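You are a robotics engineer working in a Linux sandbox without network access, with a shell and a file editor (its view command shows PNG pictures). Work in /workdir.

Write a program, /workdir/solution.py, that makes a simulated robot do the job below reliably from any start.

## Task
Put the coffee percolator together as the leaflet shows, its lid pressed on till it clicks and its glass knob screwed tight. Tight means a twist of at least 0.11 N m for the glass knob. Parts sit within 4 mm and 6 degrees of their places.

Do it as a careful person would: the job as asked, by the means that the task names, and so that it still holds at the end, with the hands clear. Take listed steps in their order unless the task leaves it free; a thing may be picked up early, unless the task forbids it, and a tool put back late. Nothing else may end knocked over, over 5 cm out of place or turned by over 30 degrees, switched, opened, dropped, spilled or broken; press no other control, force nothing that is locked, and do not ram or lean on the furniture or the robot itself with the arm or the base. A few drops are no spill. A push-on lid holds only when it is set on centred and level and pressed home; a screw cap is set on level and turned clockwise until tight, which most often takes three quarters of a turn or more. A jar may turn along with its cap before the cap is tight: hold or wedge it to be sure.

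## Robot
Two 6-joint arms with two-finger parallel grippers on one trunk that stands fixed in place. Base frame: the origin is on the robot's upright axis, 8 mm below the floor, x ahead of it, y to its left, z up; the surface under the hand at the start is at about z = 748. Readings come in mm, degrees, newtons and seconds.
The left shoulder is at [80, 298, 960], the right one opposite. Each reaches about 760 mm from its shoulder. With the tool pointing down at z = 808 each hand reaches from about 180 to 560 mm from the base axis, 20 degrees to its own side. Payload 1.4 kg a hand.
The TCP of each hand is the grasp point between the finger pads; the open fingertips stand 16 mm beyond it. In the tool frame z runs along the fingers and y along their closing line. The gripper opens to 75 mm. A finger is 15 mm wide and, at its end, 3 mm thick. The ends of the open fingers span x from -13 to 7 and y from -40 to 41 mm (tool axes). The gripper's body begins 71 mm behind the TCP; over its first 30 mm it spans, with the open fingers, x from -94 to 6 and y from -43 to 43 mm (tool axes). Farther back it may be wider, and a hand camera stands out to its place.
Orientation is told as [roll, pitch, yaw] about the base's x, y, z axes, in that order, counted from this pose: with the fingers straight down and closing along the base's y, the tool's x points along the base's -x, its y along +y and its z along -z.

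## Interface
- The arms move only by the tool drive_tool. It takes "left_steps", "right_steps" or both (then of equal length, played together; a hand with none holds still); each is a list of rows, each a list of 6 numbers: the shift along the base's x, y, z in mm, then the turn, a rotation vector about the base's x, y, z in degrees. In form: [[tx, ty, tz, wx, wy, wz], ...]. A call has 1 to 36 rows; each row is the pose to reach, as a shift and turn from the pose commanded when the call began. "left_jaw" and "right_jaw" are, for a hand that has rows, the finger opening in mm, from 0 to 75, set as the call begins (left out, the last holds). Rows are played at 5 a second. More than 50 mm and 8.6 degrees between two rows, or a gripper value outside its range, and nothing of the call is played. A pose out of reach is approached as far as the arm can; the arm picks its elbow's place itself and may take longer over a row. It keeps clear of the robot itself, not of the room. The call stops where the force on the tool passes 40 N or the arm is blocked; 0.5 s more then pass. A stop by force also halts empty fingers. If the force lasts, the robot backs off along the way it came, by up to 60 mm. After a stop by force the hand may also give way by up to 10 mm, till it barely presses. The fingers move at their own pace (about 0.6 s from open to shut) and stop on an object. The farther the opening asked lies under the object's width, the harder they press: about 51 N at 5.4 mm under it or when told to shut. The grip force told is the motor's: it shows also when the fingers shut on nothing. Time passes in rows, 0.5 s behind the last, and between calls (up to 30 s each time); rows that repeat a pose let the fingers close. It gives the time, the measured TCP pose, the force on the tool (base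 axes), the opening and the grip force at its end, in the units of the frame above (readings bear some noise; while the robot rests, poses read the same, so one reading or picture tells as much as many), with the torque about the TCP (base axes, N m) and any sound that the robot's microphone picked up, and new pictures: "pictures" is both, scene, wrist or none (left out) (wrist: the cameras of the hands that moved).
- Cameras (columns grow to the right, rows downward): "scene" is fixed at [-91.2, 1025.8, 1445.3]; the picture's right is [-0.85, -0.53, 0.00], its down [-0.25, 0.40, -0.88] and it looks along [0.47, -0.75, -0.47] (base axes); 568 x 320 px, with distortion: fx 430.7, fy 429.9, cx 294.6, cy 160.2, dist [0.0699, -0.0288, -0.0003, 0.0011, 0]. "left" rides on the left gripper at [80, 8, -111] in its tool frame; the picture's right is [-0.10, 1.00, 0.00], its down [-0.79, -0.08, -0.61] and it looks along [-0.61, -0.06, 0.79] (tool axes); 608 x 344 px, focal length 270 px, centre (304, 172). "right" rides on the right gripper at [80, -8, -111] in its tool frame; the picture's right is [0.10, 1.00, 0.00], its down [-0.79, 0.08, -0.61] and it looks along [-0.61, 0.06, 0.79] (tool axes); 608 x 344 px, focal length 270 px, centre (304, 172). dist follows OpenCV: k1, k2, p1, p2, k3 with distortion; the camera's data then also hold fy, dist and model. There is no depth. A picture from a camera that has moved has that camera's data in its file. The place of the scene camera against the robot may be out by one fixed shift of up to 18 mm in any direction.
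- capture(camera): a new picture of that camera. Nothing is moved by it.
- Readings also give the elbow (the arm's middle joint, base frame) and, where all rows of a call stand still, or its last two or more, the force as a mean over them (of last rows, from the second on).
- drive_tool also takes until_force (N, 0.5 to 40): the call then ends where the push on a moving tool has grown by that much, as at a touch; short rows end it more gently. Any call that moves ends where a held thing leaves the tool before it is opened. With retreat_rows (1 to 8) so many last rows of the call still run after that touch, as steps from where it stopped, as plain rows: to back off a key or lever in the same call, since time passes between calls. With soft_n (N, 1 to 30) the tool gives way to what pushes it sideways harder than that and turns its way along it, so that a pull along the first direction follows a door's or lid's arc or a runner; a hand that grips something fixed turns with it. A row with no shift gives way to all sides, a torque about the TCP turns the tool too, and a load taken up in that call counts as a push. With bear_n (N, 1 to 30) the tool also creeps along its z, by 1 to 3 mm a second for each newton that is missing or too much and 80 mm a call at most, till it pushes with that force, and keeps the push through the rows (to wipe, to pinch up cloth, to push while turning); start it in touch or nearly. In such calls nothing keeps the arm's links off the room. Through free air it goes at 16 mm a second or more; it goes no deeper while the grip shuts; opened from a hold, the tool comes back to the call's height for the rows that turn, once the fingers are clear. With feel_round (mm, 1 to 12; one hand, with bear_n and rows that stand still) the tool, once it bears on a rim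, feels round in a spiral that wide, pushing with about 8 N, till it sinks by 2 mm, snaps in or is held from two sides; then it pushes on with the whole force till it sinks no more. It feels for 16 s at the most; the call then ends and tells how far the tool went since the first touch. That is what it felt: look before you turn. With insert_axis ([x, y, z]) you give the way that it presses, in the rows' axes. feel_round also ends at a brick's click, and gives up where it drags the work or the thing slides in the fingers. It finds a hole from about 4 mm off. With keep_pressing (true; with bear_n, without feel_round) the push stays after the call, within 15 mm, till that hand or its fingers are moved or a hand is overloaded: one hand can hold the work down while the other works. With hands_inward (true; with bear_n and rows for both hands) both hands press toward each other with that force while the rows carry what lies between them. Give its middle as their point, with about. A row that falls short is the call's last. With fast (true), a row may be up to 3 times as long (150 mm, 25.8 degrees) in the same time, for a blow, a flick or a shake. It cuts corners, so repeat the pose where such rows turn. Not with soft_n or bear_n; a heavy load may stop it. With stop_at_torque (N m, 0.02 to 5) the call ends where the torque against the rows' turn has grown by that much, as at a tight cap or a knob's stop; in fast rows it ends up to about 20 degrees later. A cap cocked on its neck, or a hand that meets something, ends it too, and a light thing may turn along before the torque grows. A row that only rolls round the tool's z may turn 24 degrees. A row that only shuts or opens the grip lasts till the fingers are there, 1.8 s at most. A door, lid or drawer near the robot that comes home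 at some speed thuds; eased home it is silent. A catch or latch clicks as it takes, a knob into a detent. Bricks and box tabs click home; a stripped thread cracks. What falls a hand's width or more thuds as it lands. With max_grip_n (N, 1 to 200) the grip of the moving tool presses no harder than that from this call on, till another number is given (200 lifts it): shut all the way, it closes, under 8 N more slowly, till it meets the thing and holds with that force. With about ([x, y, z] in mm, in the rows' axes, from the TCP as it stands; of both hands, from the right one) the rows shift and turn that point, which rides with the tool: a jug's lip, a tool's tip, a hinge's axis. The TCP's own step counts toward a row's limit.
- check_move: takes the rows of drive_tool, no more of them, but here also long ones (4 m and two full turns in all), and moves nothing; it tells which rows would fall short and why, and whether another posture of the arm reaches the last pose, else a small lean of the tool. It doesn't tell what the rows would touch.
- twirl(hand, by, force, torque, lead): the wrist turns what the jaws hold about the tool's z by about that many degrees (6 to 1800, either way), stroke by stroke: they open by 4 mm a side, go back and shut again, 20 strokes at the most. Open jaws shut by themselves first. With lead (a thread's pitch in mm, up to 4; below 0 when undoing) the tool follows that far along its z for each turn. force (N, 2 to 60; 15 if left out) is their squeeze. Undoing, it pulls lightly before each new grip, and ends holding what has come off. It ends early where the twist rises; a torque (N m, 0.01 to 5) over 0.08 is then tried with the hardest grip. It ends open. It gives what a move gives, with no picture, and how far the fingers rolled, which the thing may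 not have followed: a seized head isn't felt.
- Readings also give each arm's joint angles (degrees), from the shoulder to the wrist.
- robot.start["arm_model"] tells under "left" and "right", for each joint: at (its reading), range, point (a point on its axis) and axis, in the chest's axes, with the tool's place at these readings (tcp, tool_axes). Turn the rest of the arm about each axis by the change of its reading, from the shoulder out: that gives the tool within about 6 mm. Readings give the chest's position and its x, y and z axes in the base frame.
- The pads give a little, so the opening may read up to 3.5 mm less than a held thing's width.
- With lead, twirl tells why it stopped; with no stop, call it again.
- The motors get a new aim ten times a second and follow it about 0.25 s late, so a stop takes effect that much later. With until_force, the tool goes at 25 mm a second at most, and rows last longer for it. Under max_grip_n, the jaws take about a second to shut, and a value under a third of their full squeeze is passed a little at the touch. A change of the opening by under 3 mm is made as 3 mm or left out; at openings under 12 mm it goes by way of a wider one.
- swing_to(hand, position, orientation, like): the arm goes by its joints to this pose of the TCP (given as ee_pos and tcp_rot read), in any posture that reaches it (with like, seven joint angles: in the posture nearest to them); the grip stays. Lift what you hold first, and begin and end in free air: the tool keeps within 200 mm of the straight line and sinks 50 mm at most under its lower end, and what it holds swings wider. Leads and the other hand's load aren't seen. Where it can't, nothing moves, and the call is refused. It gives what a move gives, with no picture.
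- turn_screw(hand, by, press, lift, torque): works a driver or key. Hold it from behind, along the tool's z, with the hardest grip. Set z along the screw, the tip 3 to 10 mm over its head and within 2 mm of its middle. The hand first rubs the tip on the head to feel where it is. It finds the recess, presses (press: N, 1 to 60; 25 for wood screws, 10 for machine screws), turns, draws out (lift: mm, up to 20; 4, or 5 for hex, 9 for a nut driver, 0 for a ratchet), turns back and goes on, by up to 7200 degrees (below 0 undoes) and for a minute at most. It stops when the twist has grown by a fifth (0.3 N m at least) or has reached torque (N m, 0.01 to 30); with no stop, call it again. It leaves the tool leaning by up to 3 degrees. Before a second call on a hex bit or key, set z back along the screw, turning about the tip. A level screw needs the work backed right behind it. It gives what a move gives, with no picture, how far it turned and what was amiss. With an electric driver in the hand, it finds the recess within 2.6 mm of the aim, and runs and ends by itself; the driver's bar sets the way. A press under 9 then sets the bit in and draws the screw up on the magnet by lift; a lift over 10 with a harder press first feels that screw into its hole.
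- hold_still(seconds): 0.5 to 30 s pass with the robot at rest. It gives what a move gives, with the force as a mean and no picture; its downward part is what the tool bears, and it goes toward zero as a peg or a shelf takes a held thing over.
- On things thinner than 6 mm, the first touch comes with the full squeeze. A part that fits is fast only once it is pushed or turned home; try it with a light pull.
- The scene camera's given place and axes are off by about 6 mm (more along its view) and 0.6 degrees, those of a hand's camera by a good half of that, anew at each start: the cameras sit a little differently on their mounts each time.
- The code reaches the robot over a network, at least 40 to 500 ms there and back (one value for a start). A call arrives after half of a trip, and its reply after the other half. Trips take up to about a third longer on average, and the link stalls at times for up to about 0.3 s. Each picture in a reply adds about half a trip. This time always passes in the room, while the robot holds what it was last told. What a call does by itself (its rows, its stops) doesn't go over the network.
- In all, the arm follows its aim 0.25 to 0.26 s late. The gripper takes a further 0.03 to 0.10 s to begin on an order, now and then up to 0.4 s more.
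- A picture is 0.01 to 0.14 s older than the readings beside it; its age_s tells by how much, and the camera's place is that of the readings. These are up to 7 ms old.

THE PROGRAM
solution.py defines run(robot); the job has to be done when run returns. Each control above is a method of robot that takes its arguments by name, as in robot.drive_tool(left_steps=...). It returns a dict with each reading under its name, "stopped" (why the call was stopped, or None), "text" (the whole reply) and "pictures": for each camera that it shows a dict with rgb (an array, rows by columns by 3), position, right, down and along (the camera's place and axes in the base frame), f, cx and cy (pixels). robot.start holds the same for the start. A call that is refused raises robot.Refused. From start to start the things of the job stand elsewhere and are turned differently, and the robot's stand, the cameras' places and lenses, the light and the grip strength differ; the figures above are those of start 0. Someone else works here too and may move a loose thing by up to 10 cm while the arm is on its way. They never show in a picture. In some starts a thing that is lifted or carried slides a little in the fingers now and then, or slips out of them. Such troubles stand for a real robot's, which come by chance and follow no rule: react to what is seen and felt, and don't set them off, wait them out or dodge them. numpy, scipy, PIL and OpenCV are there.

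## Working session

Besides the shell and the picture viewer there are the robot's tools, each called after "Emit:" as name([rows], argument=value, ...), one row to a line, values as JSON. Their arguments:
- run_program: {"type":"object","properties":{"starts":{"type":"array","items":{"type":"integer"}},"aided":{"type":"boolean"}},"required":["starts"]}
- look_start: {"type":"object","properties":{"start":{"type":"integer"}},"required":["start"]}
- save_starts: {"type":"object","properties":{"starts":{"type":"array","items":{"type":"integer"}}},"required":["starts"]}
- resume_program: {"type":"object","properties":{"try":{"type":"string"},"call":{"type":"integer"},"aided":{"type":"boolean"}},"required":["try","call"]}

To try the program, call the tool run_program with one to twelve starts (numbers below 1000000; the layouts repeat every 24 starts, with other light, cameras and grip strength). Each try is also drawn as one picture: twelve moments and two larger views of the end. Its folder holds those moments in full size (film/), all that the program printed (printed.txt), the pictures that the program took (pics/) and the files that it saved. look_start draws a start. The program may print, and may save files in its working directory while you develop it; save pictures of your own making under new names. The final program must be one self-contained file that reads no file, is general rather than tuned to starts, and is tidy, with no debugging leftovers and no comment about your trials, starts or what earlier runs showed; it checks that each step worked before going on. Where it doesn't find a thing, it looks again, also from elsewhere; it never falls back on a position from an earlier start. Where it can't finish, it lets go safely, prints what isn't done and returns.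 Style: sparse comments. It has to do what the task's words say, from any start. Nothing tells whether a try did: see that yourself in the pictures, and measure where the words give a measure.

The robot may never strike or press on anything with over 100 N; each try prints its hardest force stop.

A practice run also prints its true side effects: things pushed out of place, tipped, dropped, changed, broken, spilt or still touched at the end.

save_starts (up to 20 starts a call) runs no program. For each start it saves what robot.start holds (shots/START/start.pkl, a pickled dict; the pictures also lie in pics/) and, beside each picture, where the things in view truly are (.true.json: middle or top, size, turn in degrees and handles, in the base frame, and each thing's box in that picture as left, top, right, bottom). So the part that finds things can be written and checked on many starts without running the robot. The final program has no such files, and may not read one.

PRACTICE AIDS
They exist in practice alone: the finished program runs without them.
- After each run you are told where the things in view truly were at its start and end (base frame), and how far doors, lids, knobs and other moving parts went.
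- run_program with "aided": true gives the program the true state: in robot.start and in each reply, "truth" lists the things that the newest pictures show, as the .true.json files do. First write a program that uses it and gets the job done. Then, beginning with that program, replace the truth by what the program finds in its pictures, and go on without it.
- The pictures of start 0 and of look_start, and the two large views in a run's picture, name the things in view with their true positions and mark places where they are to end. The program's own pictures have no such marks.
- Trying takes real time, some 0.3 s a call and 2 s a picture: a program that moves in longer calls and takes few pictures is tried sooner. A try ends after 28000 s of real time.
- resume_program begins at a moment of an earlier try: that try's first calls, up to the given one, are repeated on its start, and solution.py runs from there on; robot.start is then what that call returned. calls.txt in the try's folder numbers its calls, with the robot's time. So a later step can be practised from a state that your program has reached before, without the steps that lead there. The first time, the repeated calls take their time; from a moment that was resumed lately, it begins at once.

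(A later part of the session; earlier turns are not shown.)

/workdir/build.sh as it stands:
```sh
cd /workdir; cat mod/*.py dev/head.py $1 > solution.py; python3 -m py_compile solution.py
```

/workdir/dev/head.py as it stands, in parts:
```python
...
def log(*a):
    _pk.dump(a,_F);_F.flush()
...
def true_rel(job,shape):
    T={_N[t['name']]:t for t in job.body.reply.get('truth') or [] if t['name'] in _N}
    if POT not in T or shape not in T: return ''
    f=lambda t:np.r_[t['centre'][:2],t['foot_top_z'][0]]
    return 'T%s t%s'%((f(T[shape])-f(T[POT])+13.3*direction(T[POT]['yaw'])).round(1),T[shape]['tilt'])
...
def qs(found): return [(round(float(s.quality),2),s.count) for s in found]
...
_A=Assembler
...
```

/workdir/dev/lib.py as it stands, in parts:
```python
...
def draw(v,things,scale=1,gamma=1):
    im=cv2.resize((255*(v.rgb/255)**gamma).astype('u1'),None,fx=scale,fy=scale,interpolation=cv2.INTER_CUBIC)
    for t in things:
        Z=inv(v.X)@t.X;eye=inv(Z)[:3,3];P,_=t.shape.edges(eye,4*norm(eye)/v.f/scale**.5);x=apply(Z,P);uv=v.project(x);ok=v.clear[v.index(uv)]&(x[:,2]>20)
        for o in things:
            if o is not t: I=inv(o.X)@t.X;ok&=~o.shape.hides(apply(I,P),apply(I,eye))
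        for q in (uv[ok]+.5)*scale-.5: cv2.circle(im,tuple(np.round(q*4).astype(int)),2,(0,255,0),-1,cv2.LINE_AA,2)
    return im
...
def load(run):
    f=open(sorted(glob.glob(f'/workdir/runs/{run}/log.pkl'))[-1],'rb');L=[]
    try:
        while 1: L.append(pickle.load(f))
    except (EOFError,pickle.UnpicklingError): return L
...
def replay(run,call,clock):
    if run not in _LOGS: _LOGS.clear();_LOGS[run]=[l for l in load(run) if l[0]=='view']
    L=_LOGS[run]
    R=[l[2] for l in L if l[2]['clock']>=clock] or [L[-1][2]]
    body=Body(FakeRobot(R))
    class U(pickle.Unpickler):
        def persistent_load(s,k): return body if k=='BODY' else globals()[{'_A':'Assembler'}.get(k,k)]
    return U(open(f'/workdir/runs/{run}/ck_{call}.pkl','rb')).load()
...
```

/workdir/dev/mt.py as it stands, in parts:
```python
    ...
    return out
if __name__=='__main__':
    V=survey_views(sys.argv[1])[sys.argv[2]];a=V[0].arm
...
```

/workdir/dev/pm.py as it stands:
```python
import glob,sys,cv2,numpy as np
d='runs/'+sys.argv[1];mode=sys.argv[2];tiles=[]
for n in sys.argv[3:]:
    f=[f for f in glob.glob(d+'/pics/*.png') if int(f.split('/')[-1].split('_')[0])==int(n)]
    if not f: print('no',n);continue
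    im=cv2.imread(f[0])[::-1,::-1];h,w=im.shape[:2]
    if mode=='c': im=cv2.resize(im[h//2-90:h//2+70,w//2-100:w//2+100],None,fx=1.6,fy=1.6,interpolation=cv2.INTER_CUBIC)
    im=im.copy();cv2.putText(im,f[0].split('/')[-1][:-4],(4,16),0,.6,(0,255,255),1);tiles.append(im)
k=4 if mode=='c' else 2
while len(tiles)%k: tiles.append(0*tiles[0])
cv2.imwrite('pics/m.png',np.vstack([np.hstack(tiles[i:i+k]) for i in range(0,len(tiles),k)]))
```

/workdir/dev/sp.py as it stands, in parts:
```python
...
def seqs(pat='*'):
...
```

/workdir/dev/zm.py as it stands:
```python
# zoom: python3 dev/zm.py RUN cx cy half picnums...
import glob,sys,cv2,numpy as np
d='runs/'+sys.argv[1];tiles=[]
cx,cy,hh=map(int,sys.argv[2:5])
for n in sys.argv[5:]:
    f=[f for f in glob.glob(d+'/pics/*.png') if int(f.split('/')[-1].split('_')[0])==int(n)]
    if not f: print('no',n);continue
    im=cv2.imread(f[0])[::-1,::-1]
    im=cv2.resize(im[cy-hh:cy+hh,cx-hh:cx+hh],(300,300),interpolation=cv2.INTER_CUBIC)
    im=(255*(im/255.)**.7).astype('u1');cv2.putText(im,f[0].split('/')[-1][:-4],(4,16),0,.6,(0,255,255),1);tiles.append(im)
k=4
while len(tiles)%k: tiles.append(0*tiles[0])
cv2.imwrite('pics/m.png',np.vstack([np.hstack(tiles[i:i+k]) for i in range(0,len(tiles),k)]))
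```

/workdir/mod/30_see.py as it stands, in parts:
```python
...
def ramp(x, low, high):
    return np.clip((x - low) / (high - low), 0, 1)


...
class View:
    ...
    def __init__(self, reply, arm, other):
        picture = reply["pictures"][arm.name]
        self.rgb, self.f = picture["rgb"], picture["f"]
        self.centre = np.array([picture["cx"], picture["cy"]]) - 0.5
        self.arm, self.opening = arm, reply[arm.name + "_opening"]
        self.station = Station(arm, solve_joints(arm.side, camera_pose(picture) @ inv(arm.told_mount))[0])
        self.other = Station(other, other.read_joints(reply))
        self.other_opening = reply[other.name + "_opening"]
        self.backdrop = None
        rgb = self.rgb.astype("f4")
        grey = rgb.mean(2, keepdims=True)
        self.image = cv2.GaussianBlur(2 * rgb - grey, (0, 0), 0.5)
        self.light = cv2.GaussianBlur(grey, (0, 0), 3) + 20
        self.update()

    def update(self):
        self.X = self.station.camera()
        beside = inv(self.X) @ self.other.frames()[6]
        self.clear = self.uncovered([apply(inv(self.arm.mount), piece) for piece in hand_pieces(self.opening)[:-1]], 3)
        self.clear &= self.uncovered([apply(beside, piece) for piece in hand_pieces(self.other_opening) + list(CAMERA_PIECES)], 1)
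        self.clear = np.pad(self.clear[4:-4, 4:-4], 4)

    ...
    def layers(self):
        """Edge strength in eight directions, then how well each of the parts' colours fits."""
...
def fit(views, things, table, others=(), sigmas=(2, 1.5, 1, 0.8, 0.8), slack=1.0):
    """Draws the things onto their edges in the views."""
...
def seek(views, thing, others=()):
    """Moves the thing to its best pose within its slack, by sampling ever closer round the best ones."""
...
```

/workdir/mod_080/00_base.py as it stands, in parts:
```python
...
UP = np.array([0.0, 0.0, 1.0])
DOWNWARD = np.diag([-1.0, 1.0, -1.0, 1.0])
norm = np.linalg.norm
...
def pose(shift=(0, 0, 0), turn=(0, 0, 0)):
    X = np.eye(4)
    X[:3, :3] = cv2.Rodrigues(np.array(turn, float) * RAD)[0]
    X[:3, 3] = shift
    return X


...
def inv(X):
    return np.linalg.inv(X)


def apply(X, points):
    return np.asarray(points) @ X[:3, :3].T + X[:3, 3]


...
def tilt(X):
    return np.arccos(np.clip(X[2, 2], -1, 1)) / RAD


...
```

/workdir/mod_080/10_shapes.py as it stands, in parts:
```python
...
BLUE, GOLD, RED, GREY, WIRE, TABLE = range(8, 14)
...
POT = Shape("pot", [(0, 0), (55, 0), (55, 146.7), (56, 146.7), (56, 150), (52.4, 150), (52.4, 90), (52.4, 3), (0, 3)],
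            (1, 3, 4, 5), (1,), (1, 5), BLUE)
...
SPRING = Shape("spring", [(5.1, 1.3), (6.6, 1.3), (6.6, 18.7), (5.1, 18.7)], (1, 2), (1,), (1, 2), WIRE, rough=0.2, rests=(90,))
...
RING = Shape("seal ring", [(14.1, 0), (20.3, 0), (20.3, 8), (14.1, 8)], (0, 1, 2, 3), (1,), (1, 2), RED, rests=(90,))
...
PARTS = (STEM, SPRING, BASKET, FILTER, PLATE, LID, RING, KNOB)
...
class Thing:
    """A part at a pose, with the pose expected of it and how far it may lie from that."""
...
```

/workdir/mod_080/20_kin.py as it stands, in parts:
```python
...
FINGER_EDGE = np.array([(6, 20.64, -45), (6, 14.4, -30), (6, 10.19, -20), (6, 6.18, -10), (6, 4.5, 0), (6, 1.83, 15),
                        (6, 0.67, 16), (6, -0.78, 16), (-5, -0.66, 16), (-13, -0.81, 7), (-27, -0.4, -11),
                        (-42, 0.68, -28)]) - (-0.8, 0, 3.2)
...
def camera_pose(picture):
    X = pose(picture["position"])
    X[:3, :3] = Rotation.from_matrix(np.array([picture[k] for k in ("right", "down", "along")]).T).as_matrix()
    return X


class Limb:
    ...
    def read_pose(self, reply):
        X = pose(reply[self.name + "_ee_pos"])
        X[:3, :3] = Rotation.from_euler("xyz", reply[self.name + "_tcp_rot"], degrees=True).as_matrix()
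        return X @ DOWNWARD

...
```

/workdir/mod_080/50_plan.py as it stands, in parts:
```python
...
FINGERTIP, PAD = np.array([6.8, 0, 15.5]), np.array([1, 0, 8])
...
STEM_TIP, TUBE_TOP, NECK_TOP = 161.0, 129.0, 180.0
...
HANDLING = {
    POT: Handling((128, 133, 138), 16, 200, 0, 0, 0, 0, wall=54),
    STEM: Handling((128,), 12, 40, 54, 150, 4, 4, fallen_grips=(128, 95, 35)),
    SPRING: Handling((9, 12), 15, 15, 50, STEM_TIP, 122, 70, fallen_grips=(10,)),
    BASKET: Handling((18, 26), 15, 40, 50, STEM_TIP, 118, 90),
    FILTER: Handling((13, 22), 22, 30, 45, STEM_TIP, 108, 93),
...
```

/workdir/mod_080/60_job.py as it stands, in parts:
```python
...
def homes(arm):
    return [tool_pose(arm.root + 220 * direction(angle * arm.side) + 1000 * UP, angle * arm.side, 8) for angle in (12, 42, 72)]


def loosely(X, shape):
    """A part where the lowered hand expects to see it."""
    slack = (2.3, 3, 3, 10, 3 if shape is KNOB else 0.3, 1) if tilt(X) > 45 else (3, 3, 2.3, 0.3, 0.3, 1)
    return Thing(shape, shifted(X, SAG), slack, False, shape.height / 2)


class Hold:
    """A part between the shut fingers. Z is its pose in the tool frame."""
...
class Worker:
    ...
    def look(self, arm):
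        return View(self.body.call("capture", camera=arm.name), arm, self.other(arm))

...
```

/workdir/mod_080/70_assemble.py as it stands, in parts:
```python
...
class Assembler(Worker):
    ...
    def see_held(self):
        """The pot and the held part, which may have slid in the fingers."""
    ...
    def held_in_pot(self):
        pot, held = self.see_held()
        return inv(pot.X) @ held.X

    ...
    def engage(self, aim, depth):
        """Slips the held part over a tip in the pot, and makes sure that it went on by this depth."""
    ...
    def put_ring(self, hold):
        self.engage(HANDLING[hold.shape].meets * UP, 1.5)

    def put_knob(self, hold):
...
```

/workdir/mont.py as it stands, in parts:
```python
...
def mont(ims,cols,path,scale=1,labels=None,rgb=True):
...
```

View /workdir/runs/080_start547/film.png

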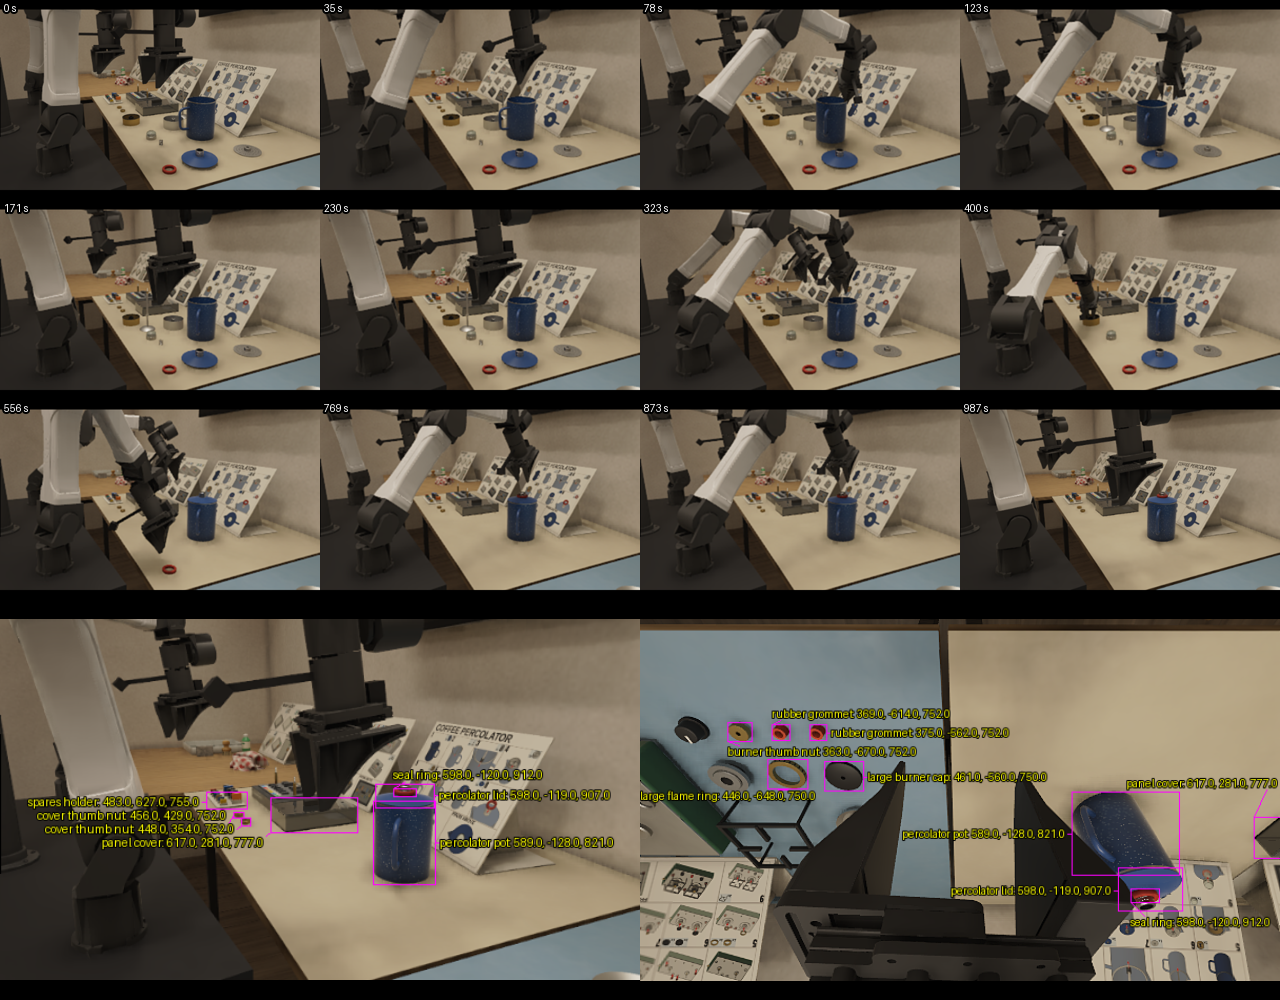

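```bash
cd /workdir && sed -n 376,396p runs/080_start547/calls.txt | tr '\n' ';'; python3 dev/pm.py 080_start547 f 429 440 446 452 504 509 && python3 -c "
import cv2;i=cv2.imread('pics/m.png');cv2.imwrite('pics/m.png',cv2.resize(i,None,fx=.85,fy=.85,interpolation=cv2.INTER_AREA))"
```

```text
376 599.4 s drive_tool;377 603.3 s drive_tool;378 603.5 s capture;379 606.2 s drive_tool;380 607.3 s drive_tool;381 608.4 s drive_tool;382 609.5 s drive_tool;383 610.6 s drive_tool;384 610.8 s capture;385 612.0 s drive_tool;386 612.2 s capture;387 614.6 s drive_tool;388 616.5 s drive_tool;389 618.9 s drive_tool;390 619.8 s swing_to;391 620.7 s drive_tool;392 622.4 s drive_tool;393 625.9 s drive_tool;394 626.8 s swing_to;395 628.7 s drive_tool;396 628.8 s capture;
```

View /workdir/pics/m.png

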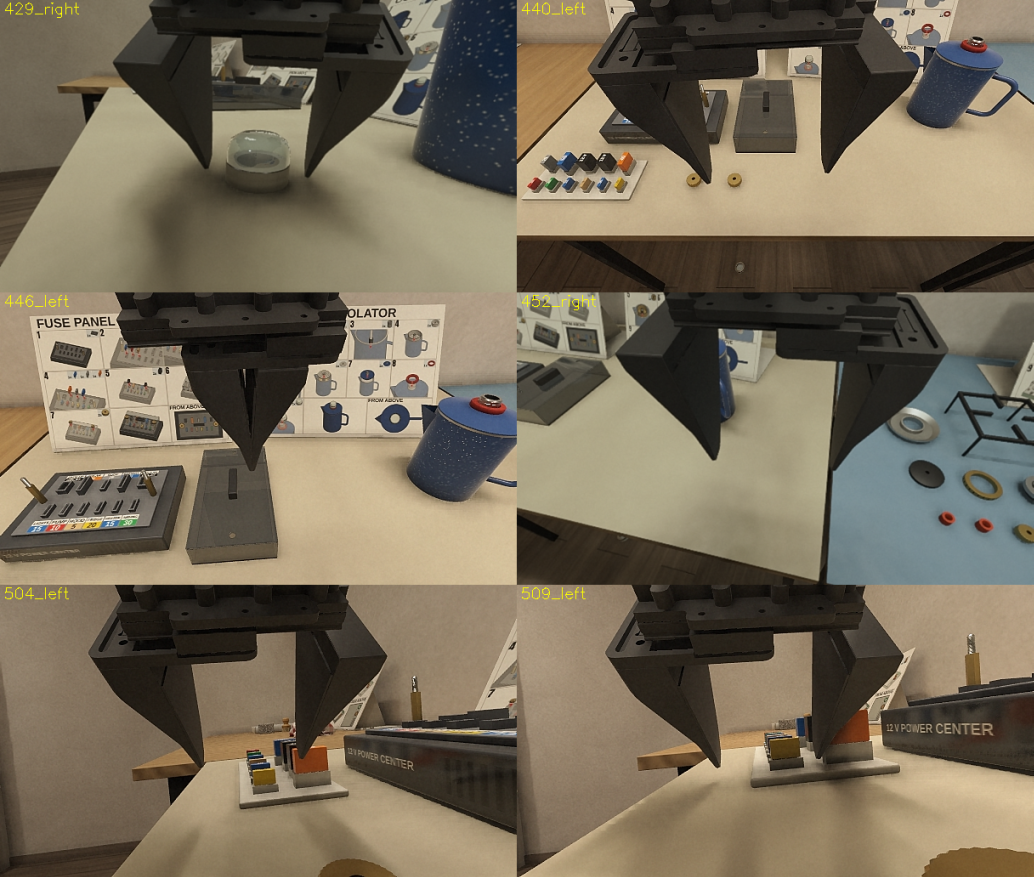

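```bash
cd /workdir && cat > dev/tl.py <<'E'
# timeline of camera places of a final-build run
import glob,json,sys,numpy as np
out=[];last={}
for f in sorted(glob.glob(f'runs/{sys.argv[1]}/pics/*.json'),key=lambda f:int(f.split('/')[-1].split('_')[0])):
    if 'true' in f or 'scene' in f: continue
    n,h=f.split('/')[-1][:-5].split('_');p=np.array(json.load(open(f))['position'])
    if h not in last or np.linalg.norm(p-last[h])>60: out.append('%s%s(%d,%d,%d)'%(n,h[0],*p))
    last[h]=p
print(' '.join(out))
E
python3 dev/tl.py 080_start546
```

```text
000l(217,157,1128) 000r(196,-452,1124) 007l(203,306,1104) 009l(195,212,1107) 012l(295,123,1090) 014l(354,281,1090) 017l(391,225,1067) 019l(181,332,1099) 022r(202,-308,1102) 024r(196,-213,1106) 026r(296,-124,1090) 029r(352,-281,1089) 031r(392,-226,1065) 034r(182,-333,1098) 037l(327,93,972) 042l(204,308,1104) 044l(199,214,1107) 047l(296,127,1092) 049l(354,283,1089) 052l(392,228,1064) 054l(184,333,1099) 059r(200,-211,1107) 061r(295,-124,1092) 064r(357,-277,1088) 066r(394,-224,1065) 069r(186,-330,1098) 072l(423,322,840) 074l(348,197,817) 077l(411,97,970) 092l(311,68,977) 095r(523,-123,917) 115r(361,-80,1064) 116l(366,270,1057) 119r(362,-76,897) 137l(382,87,1032) 138r(318,-219,1051) 164l(410,250,891) 177l(382,90,1033) 395l(205,308,1105) 397l(195,216,1107) 399l(298,126,1091) 402l(355,282,1089) 404l(393,229,1064) 406l(185,333,1097) 408r(207,-304,1103) 410r(198,-211,1107) 412r(296,-123,1092) 414r(355,-276,1090) 416r(393,-223,1064) 418r(186,-329,1098) 421l(418,246,898) 423l(503,298,906) 427l(380,89,1033) 428r(320,-217,1051) 430l(426,275,890) 440l(381,89,1033) 581l(484,228,887) 601l(255,8,893) 603l(560,181,796) 626l(391,203,800) 628l(433,191,894) 641l(379,90,1033) 661r(225,-236,880) 675r(381,-67,1026) 676l(304,233,1058) 723l(382,86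,1031) 724r(317,-219,1050) 727r(431,-262,869) 738r(376,-65,1017) 739l(307,233,1057) 755l(382,86,1033) 756r(317,-220,1049) 758r(288,-222,889) 769r(379,-66,1033) 770l(305,234,1057) 804l(379,89,1045) 805r(294,-256,1076) 808r(515,-211,853) 818r(361,-54,1014) 819l(278,268,1081) 948l(205,308,1103) 950l(197,215,1107) 952l(297,126,1092) 954l(354,282,1089) 956l(392,228,1063) 958l(183,334,1097) 960r(206,-303,1104) 962r(198,-212,1108) 964r(297,-123,1090) 967r(357,-277,1089) 969r(393,-224,1064) 971r(184,-328,1096) 975l(381,90,1043) 976r(294,-254,1074) 979r(518,-213,849) 993r(362,-55,1014) 994l(276,268,1081) 1013l(379,89,1049) 1014r(293,-254,1074) 1017r(256,-162,862) 1026r(376,-68,1032) 1027l(278,267,1082) 1038l(348,309,1079) 1043r(461,-111,1007) 1141l(367,93,1068) 1142r(288,-256,1075)
```

```bash
cd /workdir && ls runs/080_start546/pics | grep png | sort -n | awk -F_ '($1>=160&&$1<=240)||($1>=808&&$1<=875)' | tr '\n' ' ' | sed 's/.png//g'; python3 dev/zm.py 080_start546 305 200 55 $(ls runs/080_start546/pics | grep png | sort -n | awk -F_ '$1>=168&&$1<=230{print $1}' | head -16)
```

```text
161_left 162_right 164_left 171_left 177_left 178_right 182_left 183_right 186_left 187_right 191_left 192_right 195_left 196_right 198_left 199_right 201_left 202_right 209_left 210_right 216_left 217_right 219_left 220_right 222_left 223_right 225_left 226_right 237_left 238_right 808_right 813_right 818_right 819_left 829_right 830_left 833_right 834_left 836_right 837_left 839_right 840_left 842_right 843_left 845_right 846_left 849_right 850_left 854_right 855_left 857_right 858_left 860_right 861_left 863_right 864_left 866_right 867_left 869_right 870_left 872_right 873_left 
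```

View /workdir/pics/m.png

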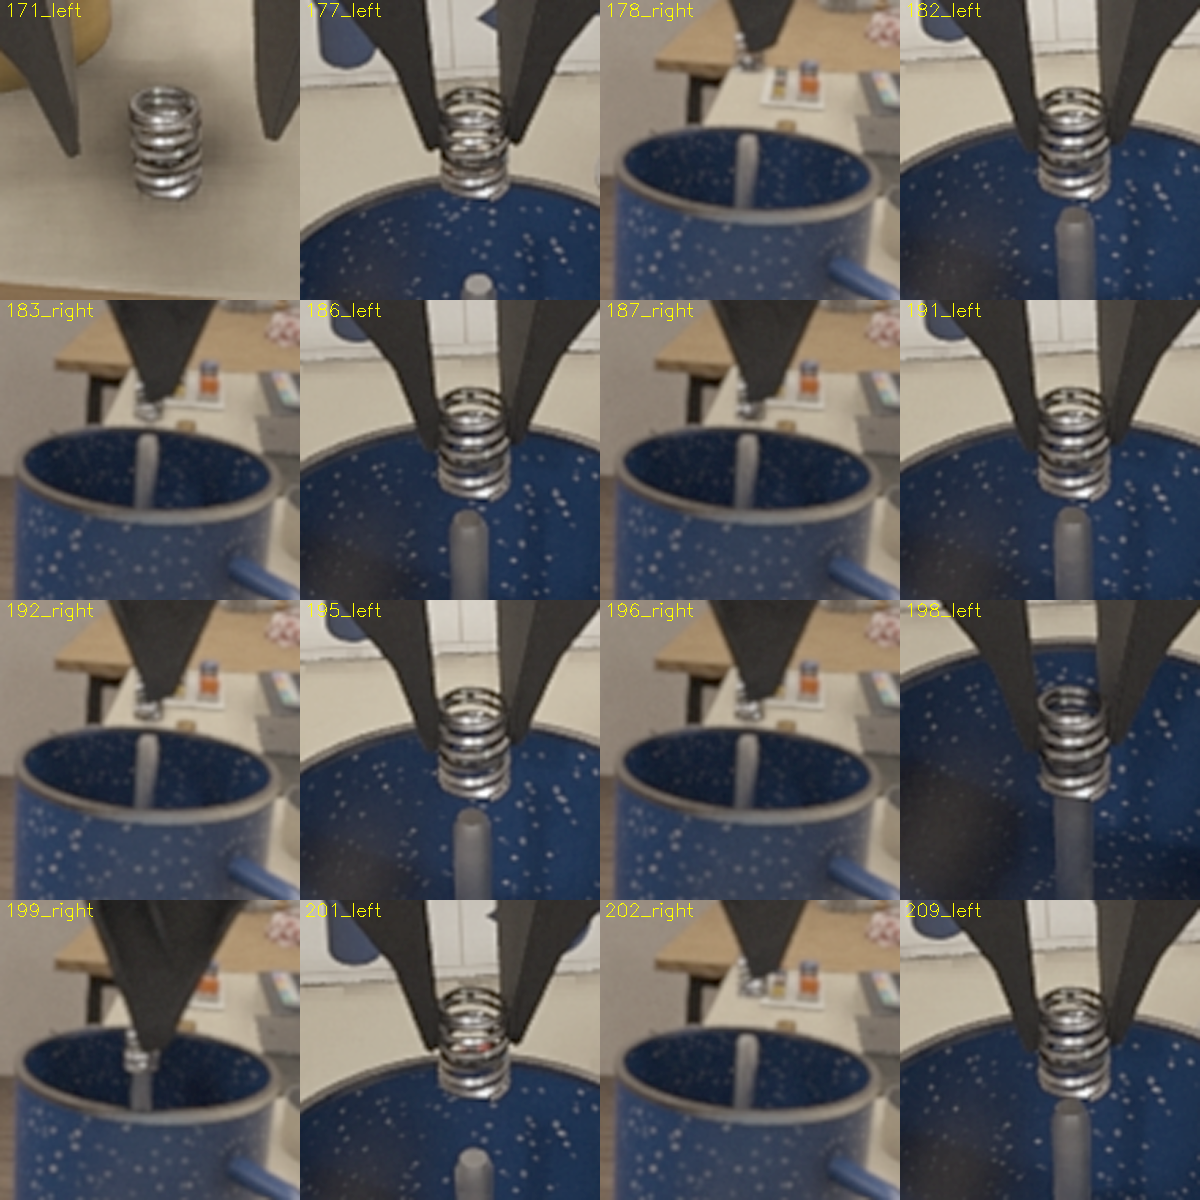

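```bash
cd /workdir && grep -n "ck\|held\|pick\|^spring" runs/081_start546/log.txt | tail -16 | cut -c1-160; cat > dev/fr.py <<'E'
# replay a final-build run's pictures with the calibration of a dev run on the same start
from dev.lib import *
import dev.lib as LL, json
from PIL import Image
def reading(arm,X):
    return {arm.name+'_ee_pos':X[:3,3],arm.name+'_tcp_rot':Rotation.from_matrix((X@inv(DOWNWARD))[:3,:3]).as_euler('xyz',degrees=True)}
def pic(run,n):
    f=glob.glob('runs/%s/pics/%03d_*.json'%(run,n))[0];h='left' if 'left' in f else 'right'
    j=json.load(open(f));j['rgb']=np.array(Image.open(f[:-5]+'.png').convert('RGB'));return h,j
def replies(job,run,ns,openings):
    A={a.name:a for a in job.arms};P=[pic(run,n) for n in ns];base={'stopped':None,'text':'','clock':0}
    for a in job.arms: base.update(reading(a,homes(a)[0]));base[a.name+'_opening']=75
    for (h,j),o in zip(P,openings): base.update(reading(A[h],camera_pose(j)@inv(A[h].told_mount)));base[h+'_opening']=o
    R=[{**base,'pictures':{h:j}} for h,j in P];job.body.reply={**job.body.reply,**base};job.body.robot.replies=R;return A[P[0][0]]
def numbers(run,a,b): return sorted(n for f in glob.glob(f'runs/{run}/pics/*.png') if a<=(n:=int(f.split('/')[-1].split('_')[0]))<=b)
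if __name__=='__main__':
    run='080_start546'
    c=[c for c in cks('081_start546') if c[1]=='spring'][-1]
    job=replay('081_start546',c[0],c[2]);sc=job.scene
    arm=replies(job,run,[171],[37]);v=job.look(arm);t=loosely(sc.things[SPRING].X,SPRING);seek([v],t);f=fit([v],[t],sc.table,slack=.7)
    job.hold=Hold(arm,t,v.tool,9);print(job.hold.Z[:3,3],qs(f))
    sc.things[POT]=Thing(POT,pose((466,17,sc.table)))
    N=numbers(run,177,300);ims=[]
    for a,b in zip(N[::2],N[1::2]):
        replies(job,run,[a,b],[14,75]);X=job.held_in_pot();print(a,X[:3,3],job.hold.Z[:3,3])
        if X[2,3]<162: ims+=[draw(v,[LAST[4]],3)[::-1,::-1][450:750,765:1065] for v in LAST[2]]
    mont(ims[:8],4,'pics/m.png')
E
python3 -m dev.fr
```

```text
23:#6 pick [(0.8, 109), (0.81, 105)] [ 2.99 -2.66  4.61] [ 0.73  1.01 -0.84]
25:== ck 59 over pot 102.5
26:#7#8 held stem [ -2.4  -1.4 176.4] t0.7 [(0.66, 80), (0.79, 340), (0.73, 159)] T[ -3.  -1. 176.] t0 
27:== ck 71 settle 115.1
29:== ck 78 spring 128.7
30:spring left cost 0.92 pitch 24.0 h 9 t 128.7
31:#11 pick [(0.75, 50)] [0.5  1.22 1.72] [ 17.48 -14.3  -47.25]
32:#12 pick [(0.72, 67)] [1.76 0.63 1.03] [ 0.7  -0.96 -1.18]
34:== ck 87 over pot 146.9
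35:#13#14 held spri [ -4.5  -2.4 190.1] t0.6 [] T[ -5.  -2. 191.] t1 T[-0.  0.  4.] t0
36:#15#16 held spri [  0.3   2.9 170.2] t2.4 [] T[  1.   2. 169.] t1 T[-0.  0.  4.] t0
37:#17#18 held spri [  0.9  -2.1 167.9] t0.1 [] T[ -0.  -2. 168.] t1 T[-0.  0.  4.] t0
38:#19#20 held spri [  1.2  -0.1 168.6] t0.6 [] T[  1.   0. 169.] t1 T[-0.  0.  4.] t0
39:#21#22 held spri [ -1.7   1.8 149.9] t2.9 [] T[ -1.   1. 149.] t3 T[-0.  1.  4.] t0
40:== ck 115 settle 169.8
42:Traceback (most recent call last):
[ 7.47  0.   24.16] [(0.7, 67)]
177 [ -0.38   0.37 189.35] [ 8.14  0.06 22.89]
182 [ -0.56  -0.08 169.65] [ 8.51  0.16 22.33]
186 [ -0.66  -1.81 169.27] [ 8.77  0.1  22.79]
191 [ -0.75  -0.54 168.88] [ 8.84  0.19 23.03]
195 [ -0.25  -1.18 168.87] [ 8.44  0.09 23.29]
198 [  4.87  -4.98 142.17] [ 2.31 -0.23 31.51]
201 [  0.37  -1.78 180.17] [ 7.9  -0.02 22.07]
209 [ -1.05  -0.98 166.58] [ 8.94  0.18 22.72]
216 [ -1.4   -2.03 170.53] [ 8.96 -0.2  22.58]
219 [ -0.45  -0.71 170.13] [ 8.61  0.1  22.12]
222 [  4.15  -4.78 139.48] [ 3.5  -0.63 32.58]
225 [ -0.13  -0.87 175.87] [ 8.65  0.16 22.19]
237 [  1.19  -1.16 167.93] [ 8.46  0.1  23.19]
244 [  0.79  -1.87 169.9 ] [ 8.71  0.1  22.36]
247 [  6.51  -6.76 140.81] [ 1.27 -0.62 31.19]
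250 [ -1.47  -0.72 172.3 ] [ 9.13 -0.26 22.54]
253 [ -2.14   0.12 170.78] [ 8.79  0.25 21.82]
262 [ -0.92   1.54 169.24] [ 8.74  0.2  21.97]
265 [ -0.76  -0.03 168.52] [ 8.16  0.12 23.  ]
268 [  3.86  -4.   141.19] [ 3.23 -0.57 32.99]
271 [ -0.95   0.2  176.59] [ 8.69  0.23 21.88]
275 [ -0.42   0.71 169.53] [ 8.62  0.1  22.3 ]
280 [ -0.26  -0.61 169.52] [ 8.34  0.14 22.54]
283 [  0.11  -0.05 169.4 ] [ 8.42  0.13 22.68]
287 [  5.37  -4.13 141.49] [ 2.18 -0.23 31.61]
290 [  0.29  -0.17 173.82] [ 8.45  0.17 22.33]
295 [ -1.5   -1.06 169.97] [ 8.92 -0.28 22.16]
298 [  4.55  -5.6  143.4 ] [ 2.03 -0.18 31.38]
```

View /workdir/pics/m.png

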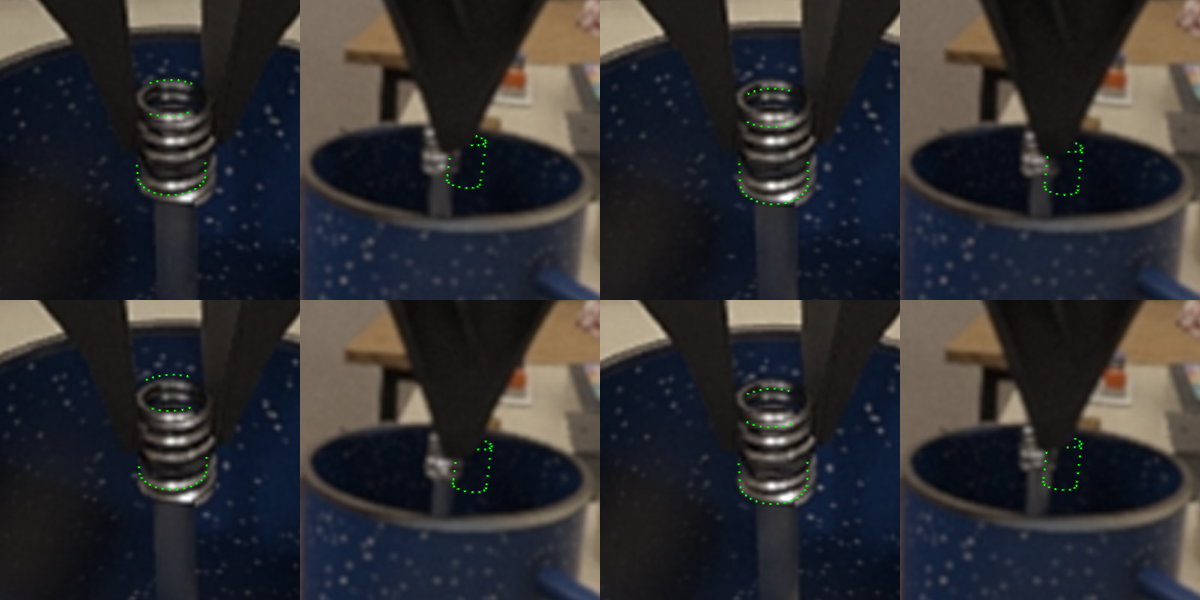

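```bash
cd /workdir && cat dev/springset.py | head -40; ls -t dev | head -12; grep -l "seqs" dev/*.py
```

```text
from dev.lib import *
out=[]
for d in sorted(glob.glob('runs/0[234]*_start*/log.pkl')):
    run=d.split('/')[1]
    if int(run[:3])<29 or run[:3]=='047': continue
    L=[l for l in load(run) if l[0]=='view']
    try: firsts={h:[l for l in L if l[1]==h][0][2] for h in('left','right')}
    except IndexError: continue
    n=0
    for i,l in enumerate(L):
        T={NAMES[t['name']]:t for t in l[2].get('truth') or [] if t['name'] in NAMES}
        if SPRING not in T or l[3][0][2] is None or l[3][1][2] is None: continue
        away=norm(np.array(l[2]['pictures'][l[1]]['position'])-T[SPRING]['centre'])
        near=norm(np.array(l[2][l[1]+'_ee_pos'])-T[SPRING]['centre'])
        h=T[SPRING]['centre'][2]-l[4]
        if near<85 and (h<20 or (h>150 and near<30)):
            out.append((run,l,{h:{k:(v if k!='pictures' else {c:{a:b for a,b in p.items() if a!='rgb'} for c,p in v.items()}) for k,v in r.items()} for h,r in firsts.items()},L[i+1] if h>150 and i+1<len(L) else None));n+=1
    print(run,n,end='; ')
pickle.dump(out,open('springset.pkl','wb'))
fr.py
tl.py
mt2.py
mt.py
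stop_spring.py
zm.py
cock.py
fk.py
head.py
bias.py
jq.py
pm.py
dev/sp.py
```

```bash
cd /workdir; cat > dev/sp2.py <<'E'
from dev.sp import *
import dev.lib as DL
E=[]
for run,job,R in seqs():
    job.hold.backdrop=None
    if not hasattr(job.hold,'as_taken'): job.hold.as_taken=job.hold.Z
    es=[]
    while len(job.body.robot.replies)>1 and len(es)<8:
        try: X=job.held_in_pot()
        except (Setback,AssertionError): break
        T=true_rel(job.body.reply,SPRING)
        if T is None: continue
        e=X[:3,3]-T[0];es.append((*e,T[0][2]))
    es=np.array(es)
    if len(es)>1:
        E+=list(es[1:])
        if abs(es[1:,:2]).max()>2.6: print(run,es[1:][abs(es[1:,:2]).max(1)>2.6].round(1).tolist())
E=np.array(E)
for n,m in (('above',E[:,3]>160),('dipped',E[:,3]<=160)): print(n,m.sum(),E[m,:3].mean(0),E[m,:3].std(0),np.percentile(norm(E[m,:2],axis=1),[50,90,98]))
E
timeout 280 python3 -m dev.sp2 > a.txt 2>&1 &
sleep 5; cd /workdir; python3 - <<'E'
from dev.ed import sub
sub('30','''        new = (2 * ramp(norm(change, axis=2), 0.1, 0.3) - 1) * self.clear
''','''        shaded = (self.backdrop.layers[BLUE] > 40) & (change[..., 0] < 0)
        new = (2 * ramp(norm(change, axis=2), 0.1, 0.3) * ~shaded - 1) * self.clear
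''')
E
timeout 280 python3 -m dev.sp2 > b.txt 2>&1; wait; cat a.txt; echo; cat b.txt; python3 -m dev.fr | awk 'NR==1||/^(198|222|247|268|287|298)/'
```

```text
above 129 [0.16 0.07 0.4 ] [0.73 0.56 0.73] [0.75 1.51 1.78]
dipped 39 [-0.36  0.07 -0.01] [0.84 0.75 0.91] [0.89 1.69 2.37]

above 129 [0.14 0.05 0.42] [0.71 0.56 0.74] [0.74 1.47 1.73]
dipped 39 [-0.61  0.02  0.35] [0.65 0.69 0.64] [0.87 1.65 2.32]
[ 7.47  0.   24.16] [(0.7, 67)]
198 [ -3.62   0.84 148.64] [ 9.56 -0.16 21.75]
222 [ -3.47   1.11 147.52] [ 9.54 -0.13 21.58]
247 [ -2.37   0.08 147.41] [ 9.43 -0.14 21.06]
268 [ -3.73   1.69 148.92] [ 9.36 -0.14 22.41]
287 [ -3.15   1.89 148.27] [ 9.53 -0.11 21.57]
298 [ -3.35   0.51 148.59] [ 9.5  -0.07 22.96]
```

```bash
cd /workdir; python3 dev/zm.py 080_start546 305 200 70 813 833 834 836 837 845 846 857 858 860 861 993
```

```text
(no output)
```

View /workdir/pics/m.png

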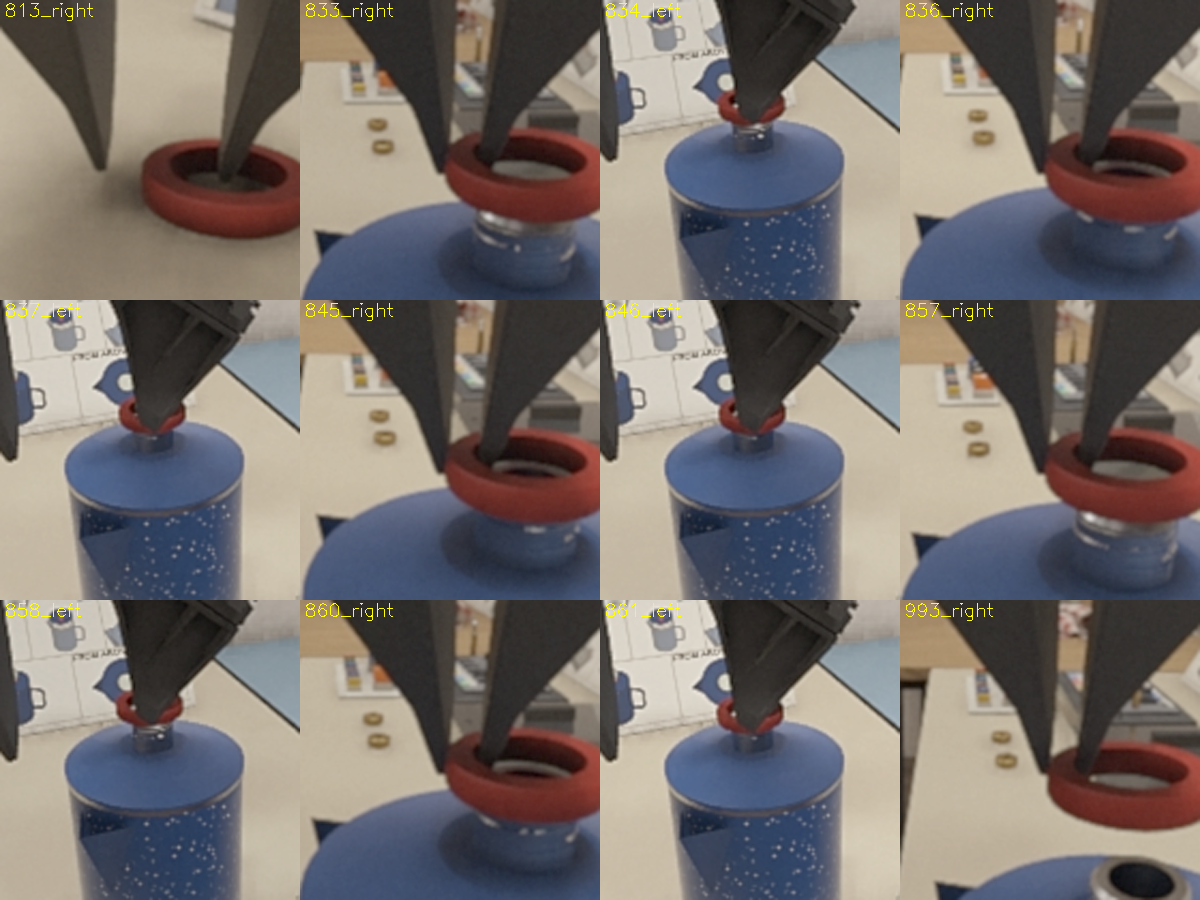

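```bash
cd /workdir && cat > dev/fr2.py <<'E'
from dev.fr import *
run='080_start546'
c=[c for c in cks('081_start546') if c[1]=='spring'][-1]
job=replay('081_start546',c[0],c[2]);sc=job.scene;job.done=list(PARTS[:6])
def tip(h): return apply(inv(h.Z),FINGERTIP)[2],apply(inv(h.Z),FINGER_EDGE)[:,2].min()
for pick,a,b in((813,818,947),(988,993,1012)):
    pick=numbers(run,pick-8,a-1)[-1]
    arm=replies(job,run,[pick],[28]);v=job.look(arm);t=loosely(sc.things[RING].X,RING);seek([v],t);f=fit([v],[t],sc.table,slack=.7)
    job.hold=Hold(arm,t,v.tool,4);print('pick',pick,tip(job.hold),qs(f))
    sc.things[POT]=Thing(POT,pose((466,17,sc.table)))
    N=numbers(run,a,b)
    for a,b in zip(N[::2],N[1::2]):
        replies(job,run,[a,b],[5,75]);X=job.held_in_pot()
        if X[2,3]<182.5 or a==N[0]: print(a,X[:3,3],round(tilt(X),1),np.array(tip(job.hold)))
for d in sorted(glob.glob('runs/0[56]*/log.txt')):
    r=d.split('/')[1];C=cks(r);i=[k for k,c in enumerate(C) if c[1]=='seal ring']
    if not i or i[0]+2>=len(C) or C[i[0]+1][1]!='over pot': continue
    c,e=C[i[0]+1],C[i[0]+2];job=replay(r,c[0],c[2]);out=[]
    t0=tip(job.hold)[0]
    while len(job.body.robot.replies)>1 and job.body.robot.replies[0]['clock']<e[2]:
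        try: X=job.held_in_pot()
        except Exception: break
        if X[2,3]<181.5: out.append((round(X[2,3]-180,1),round(tip(job.hold)[0],1)))
    print(r,round(t0,1),np.array(out).tolist())
E
timeout 550 python3 -m dev.fr2
```

```text
pick 813 (np.float64(2.7082157690611837), np.float64(4.863152566462693)) [(0.84, 208)]
818 [ -1.86   8.97 206.13] 0.4 [0.62 2.78]
836 [ -0.45  -0.   179.91] 0.7 [0.43 2.59]
845 [ -0.51   0.55 179.73] 0.7 [0.59 2.75]
860 [  0.86   0.83 179.62] 0.6 [0.6  2.76]
869 [ -2.12  -1.07 179.66] 1.1 [0.54 2.69]
881 [ -1.46   1.52 179.22] 0.6 [0.5  2.66]
893 [ -0.32  -1.57 179.68] 0.5 [0.63 2.79]
903 [  1.1    1.46 179.67] 0.1 [0.64 2.8 ]
912 [ -1.99  -0.93 179.65] 0.8 [0.59 2.74]
923 [ -2.35   2.43 179.68] 0.8 [0.19 2.35]
935 [  1.4   -1.24 179.96] 0.1 [0.32 2.49]
pick 988 (np.float64(3.1461778907070226), np.float64(5.30960092650788)) [(0.82, 207)]
993 [ -1.98   4.74 203.13] 3.3 [2.73 4.81]
1004 [ -0.83   0.19 176.89] 1.3 [2.81 4.88]
050_start284 4.3 [[-4.0, 3.6]]
050_start287 4.9 [[-4.4, 4.2]]
050_start288 3.4 [[-5.1, 4.8]]
050_start289 4.1 [[-3.3, 3.7]]
050_start290 5.0 [[-4.5, 4.2]]
050_start291 4.8 [[-3.3, 3.5]]
050_start292 4.1 [[-4.5, 3.6]]
050_start293 2.9 [[-3.4, 3.5]]
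050_start294 3.6 [[-4.8, 4.2]]
050_start295 3.3 [[-4.1, 3.8]]
050_start296 4.4 [[-5.3, 5.1]]
050_start299 5.1 [[-5.1, 5.0]]
063_start1037 4.0 [[-3.7, 3.6]]
063_start1042 4.0 [[-4.8, 3.7]]
063_start1059 3.2 [[-3.9, 3.8]]
063_start1102 3.6 [[-3.5, 3.4]]
063_start506 3.6 [[-4.1, 4.0]]
064_start1010 3.2 [[-3.2, 2.9]]
064_start1059 5.2 [[-4.3, 4.7]]
064_start1102 3.1 [[-2.2, 2.3]]
067_start528 4.4 [[-5.0, 4.5]]
067_start534 4.2 [[-3.9, 3.8]]
```

```bash
cd /workdir && python3 - <<'E'
from dev.ed import sub
sub('70','''        self.engage(HANDLING[hold.shape].meets * UP, 1.5)
''','''        """The ring goes on only until the inner fingertip meets the neck."""
        self.see_held()
        self.engage(NECK_TOP * UP, min(apply(inv(hold.Z), FINGERTIP)[2] - 0.8, 1.5))
''')
E
cat > dev/deep.py <<'E'
HANDLING[RING].grips=(1,)
class _Halt(Exception): pass
_fit_part=_A.fit_part
def _fp(self,shape,again):
    _fit_part(self,shape,again)
    if shape is RING: raise _Halt()
_A.fit_part=_fp
_run2=run
def run(robot):
    try: _run2(robot)
    except _Halt: print('halted')
E
sh build.sh dev/deep.py; grep "== ck.*seal ring" runs/067_start528/log.txt runs/067_start534/log.txt; C=$(grep "== ck.*seal ring" runs/067_start528/log.txt | head -1 | cut -d' ' -f3); echo /workdir/runs/067_start528/ck_$C.pkl > resume.txt; cat resume.txt
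```

```text
runs/067_start528/log.txt:== ck 267 seal ring 391.7
runs/067_start534/log.txt:== ck 304 seal ring 443.1
/workdir/runs/067_start528/ck_267.pkl
```

Emit:
resume_program(try="067_start528", call=267, aided=true)

```text
start 528: the program crashed; ended at 402 s after 5 calls; force stops 0; side effects: none; picture: runs/082_start528/film.png
truly, at the start (base frame, mm): percolator pot middle [516.0, 197.0, 816.0], turned 87.0 degrees; pump stem middle [650.0, 265.0, 820.0], turned -135.0 degrees; stem spring middle [445.0, 356.0, 751.0], turned 36.0 degrees; coffee basket middle [665.0, -7.0, 761.0], turned 87.0 degrees; mesh filter middle [353.0, 350.0, 758.0], turned -1.0 degrees; spreader plate middle [641.0, -140.0, 748.0], turned 65.0 degrees; seal ring middle [449.0, -15.0, 745.0], turned -97.0 degrees; percolator lid middle [466.0, -188.0, 760.0], turned 129.0 degrees; glass knob middle [376.0, -59.0, 757.0], turned -144.0 degrees; rubber grommet middle [449.0, -403.0, 748.0], turned -86.0 degrees; rubber grommet middle [453.0, -455.0, 748.0], turned -86.0 degrees; burner thumb nut middle [458.0, -512.0, 747.0], turned -86.0 degrees; large burner cap middle [533.0, -386.0, 745.0], turned -86.0 degrees; cover thumb nut middle [356.0, 511.0, 747.0], turned -86.0 degrees; large flame ring middle [535.0, -475.0, 746.0], turned -86.0 degrees; panel cover middle [535.0, 469.0, 773.0], turned 4.0 degrees
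truly, at the end (base frame, mm): percolator pot middle [380.0, 102.0, 816.0], turned 94.0 degrees; pump stem middle [380.0, 88.0, 824.0], turned -167.0 degrees; stem spring middle [380.0, 88.0, 821.0], turned -23.0 degrees; mesh filter middle [379.0, 87.0, 850.0], turned -57.0 degrees; spreader plate middle [380.0, 88.0, 878.0], turned 100.0 degrees; seal ring middle [449.0, -15.0, 745.0], turned -97.0 degrees; percolator lid middle [381.0, 90.0, 902.0], turned 156.0 degrees; glass knob middle [376.0, -59.0, 757.0], turned -144.0 degrees; cover thumb nut middle [356.0, 511.0, 747.0], turned -86.0 degrees; cover thumb nut middle [351.0, 586.0, 747.0], turned -86.0 degrees; panel cover middle [535.0, 469.0, 773.0], turned 4.0 degrees; leaflet middle [836.0, 61.0, 874.0], turned -86.0 degrees; drip bowl middle [658.0, -372.0, 747.0], turned -86.0 degrees; rubber grommet middle [453.0, -455.0, 748.0], turned -86.0 degrees
Traceback (most recent call last):
  File "solution.py", line 2271, in run
    try: _run2(robot)
         ~~~~~^^^^^^^
  File "solution.py", line 2252, in run
    try: _run(robot)
         ~~~~^^^^^^^
  File "solution.py", line 2177, in run
    assembler.assemble()
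    ~~~~~~~~~~~~~~~~~~^^
  File "solution.py", line 2155, in assemble
    self.fit_part(shape, attempt > 0)
    ~~~~~~~~~~~~~^^^^^^^^^^^^^^^^^^^^
  File "solution.py", line 2266, in _fp
    _fit_part(self,shape,again)
    ~~~~~~~~~^^^^^^^^^^^^^^^^^^
  File "solution.py", line 2128, in fit_part
    hold = self.fetch(shape)
  File "solution.py", line 1772, in fetch
    return self.take(shape, grasp)
           ~~~~~~~~~^^^^^^^^^^^^^^
  File "solution.py", line 1665, in take
    thing, tool = self.close_in(shape, grasp)
                  ~~~~~~~~~~~~~^^^^^^^^^^^^^^
  File "solution.py", line 1631, in close_in
    enough = (0.4 - 0.06 * noted.fallen if shape is KNOB else 0.45) - 0.04 * min(self.missed.count(shape), 2)
                                                                                 ^^^^^^^^^^^
AttributeError: 'Assembler' object has no attribute 'missed'
```

```bash
cd /workdir && grep -v "^  File\|^    \|Traceback" $(ls -d runs/*/ | tail -1)log.txt | cut -c1-170; echo /workdir/runs/067_start534/ck_304.pkl > resume.txt
```

```text
== ck 268 seal ring 393.3
seal ring right cost 0.0 pitch 24.0 h 1 t 393.3
AttributeError: 'Assembler' object has no attribute 'missed'
```

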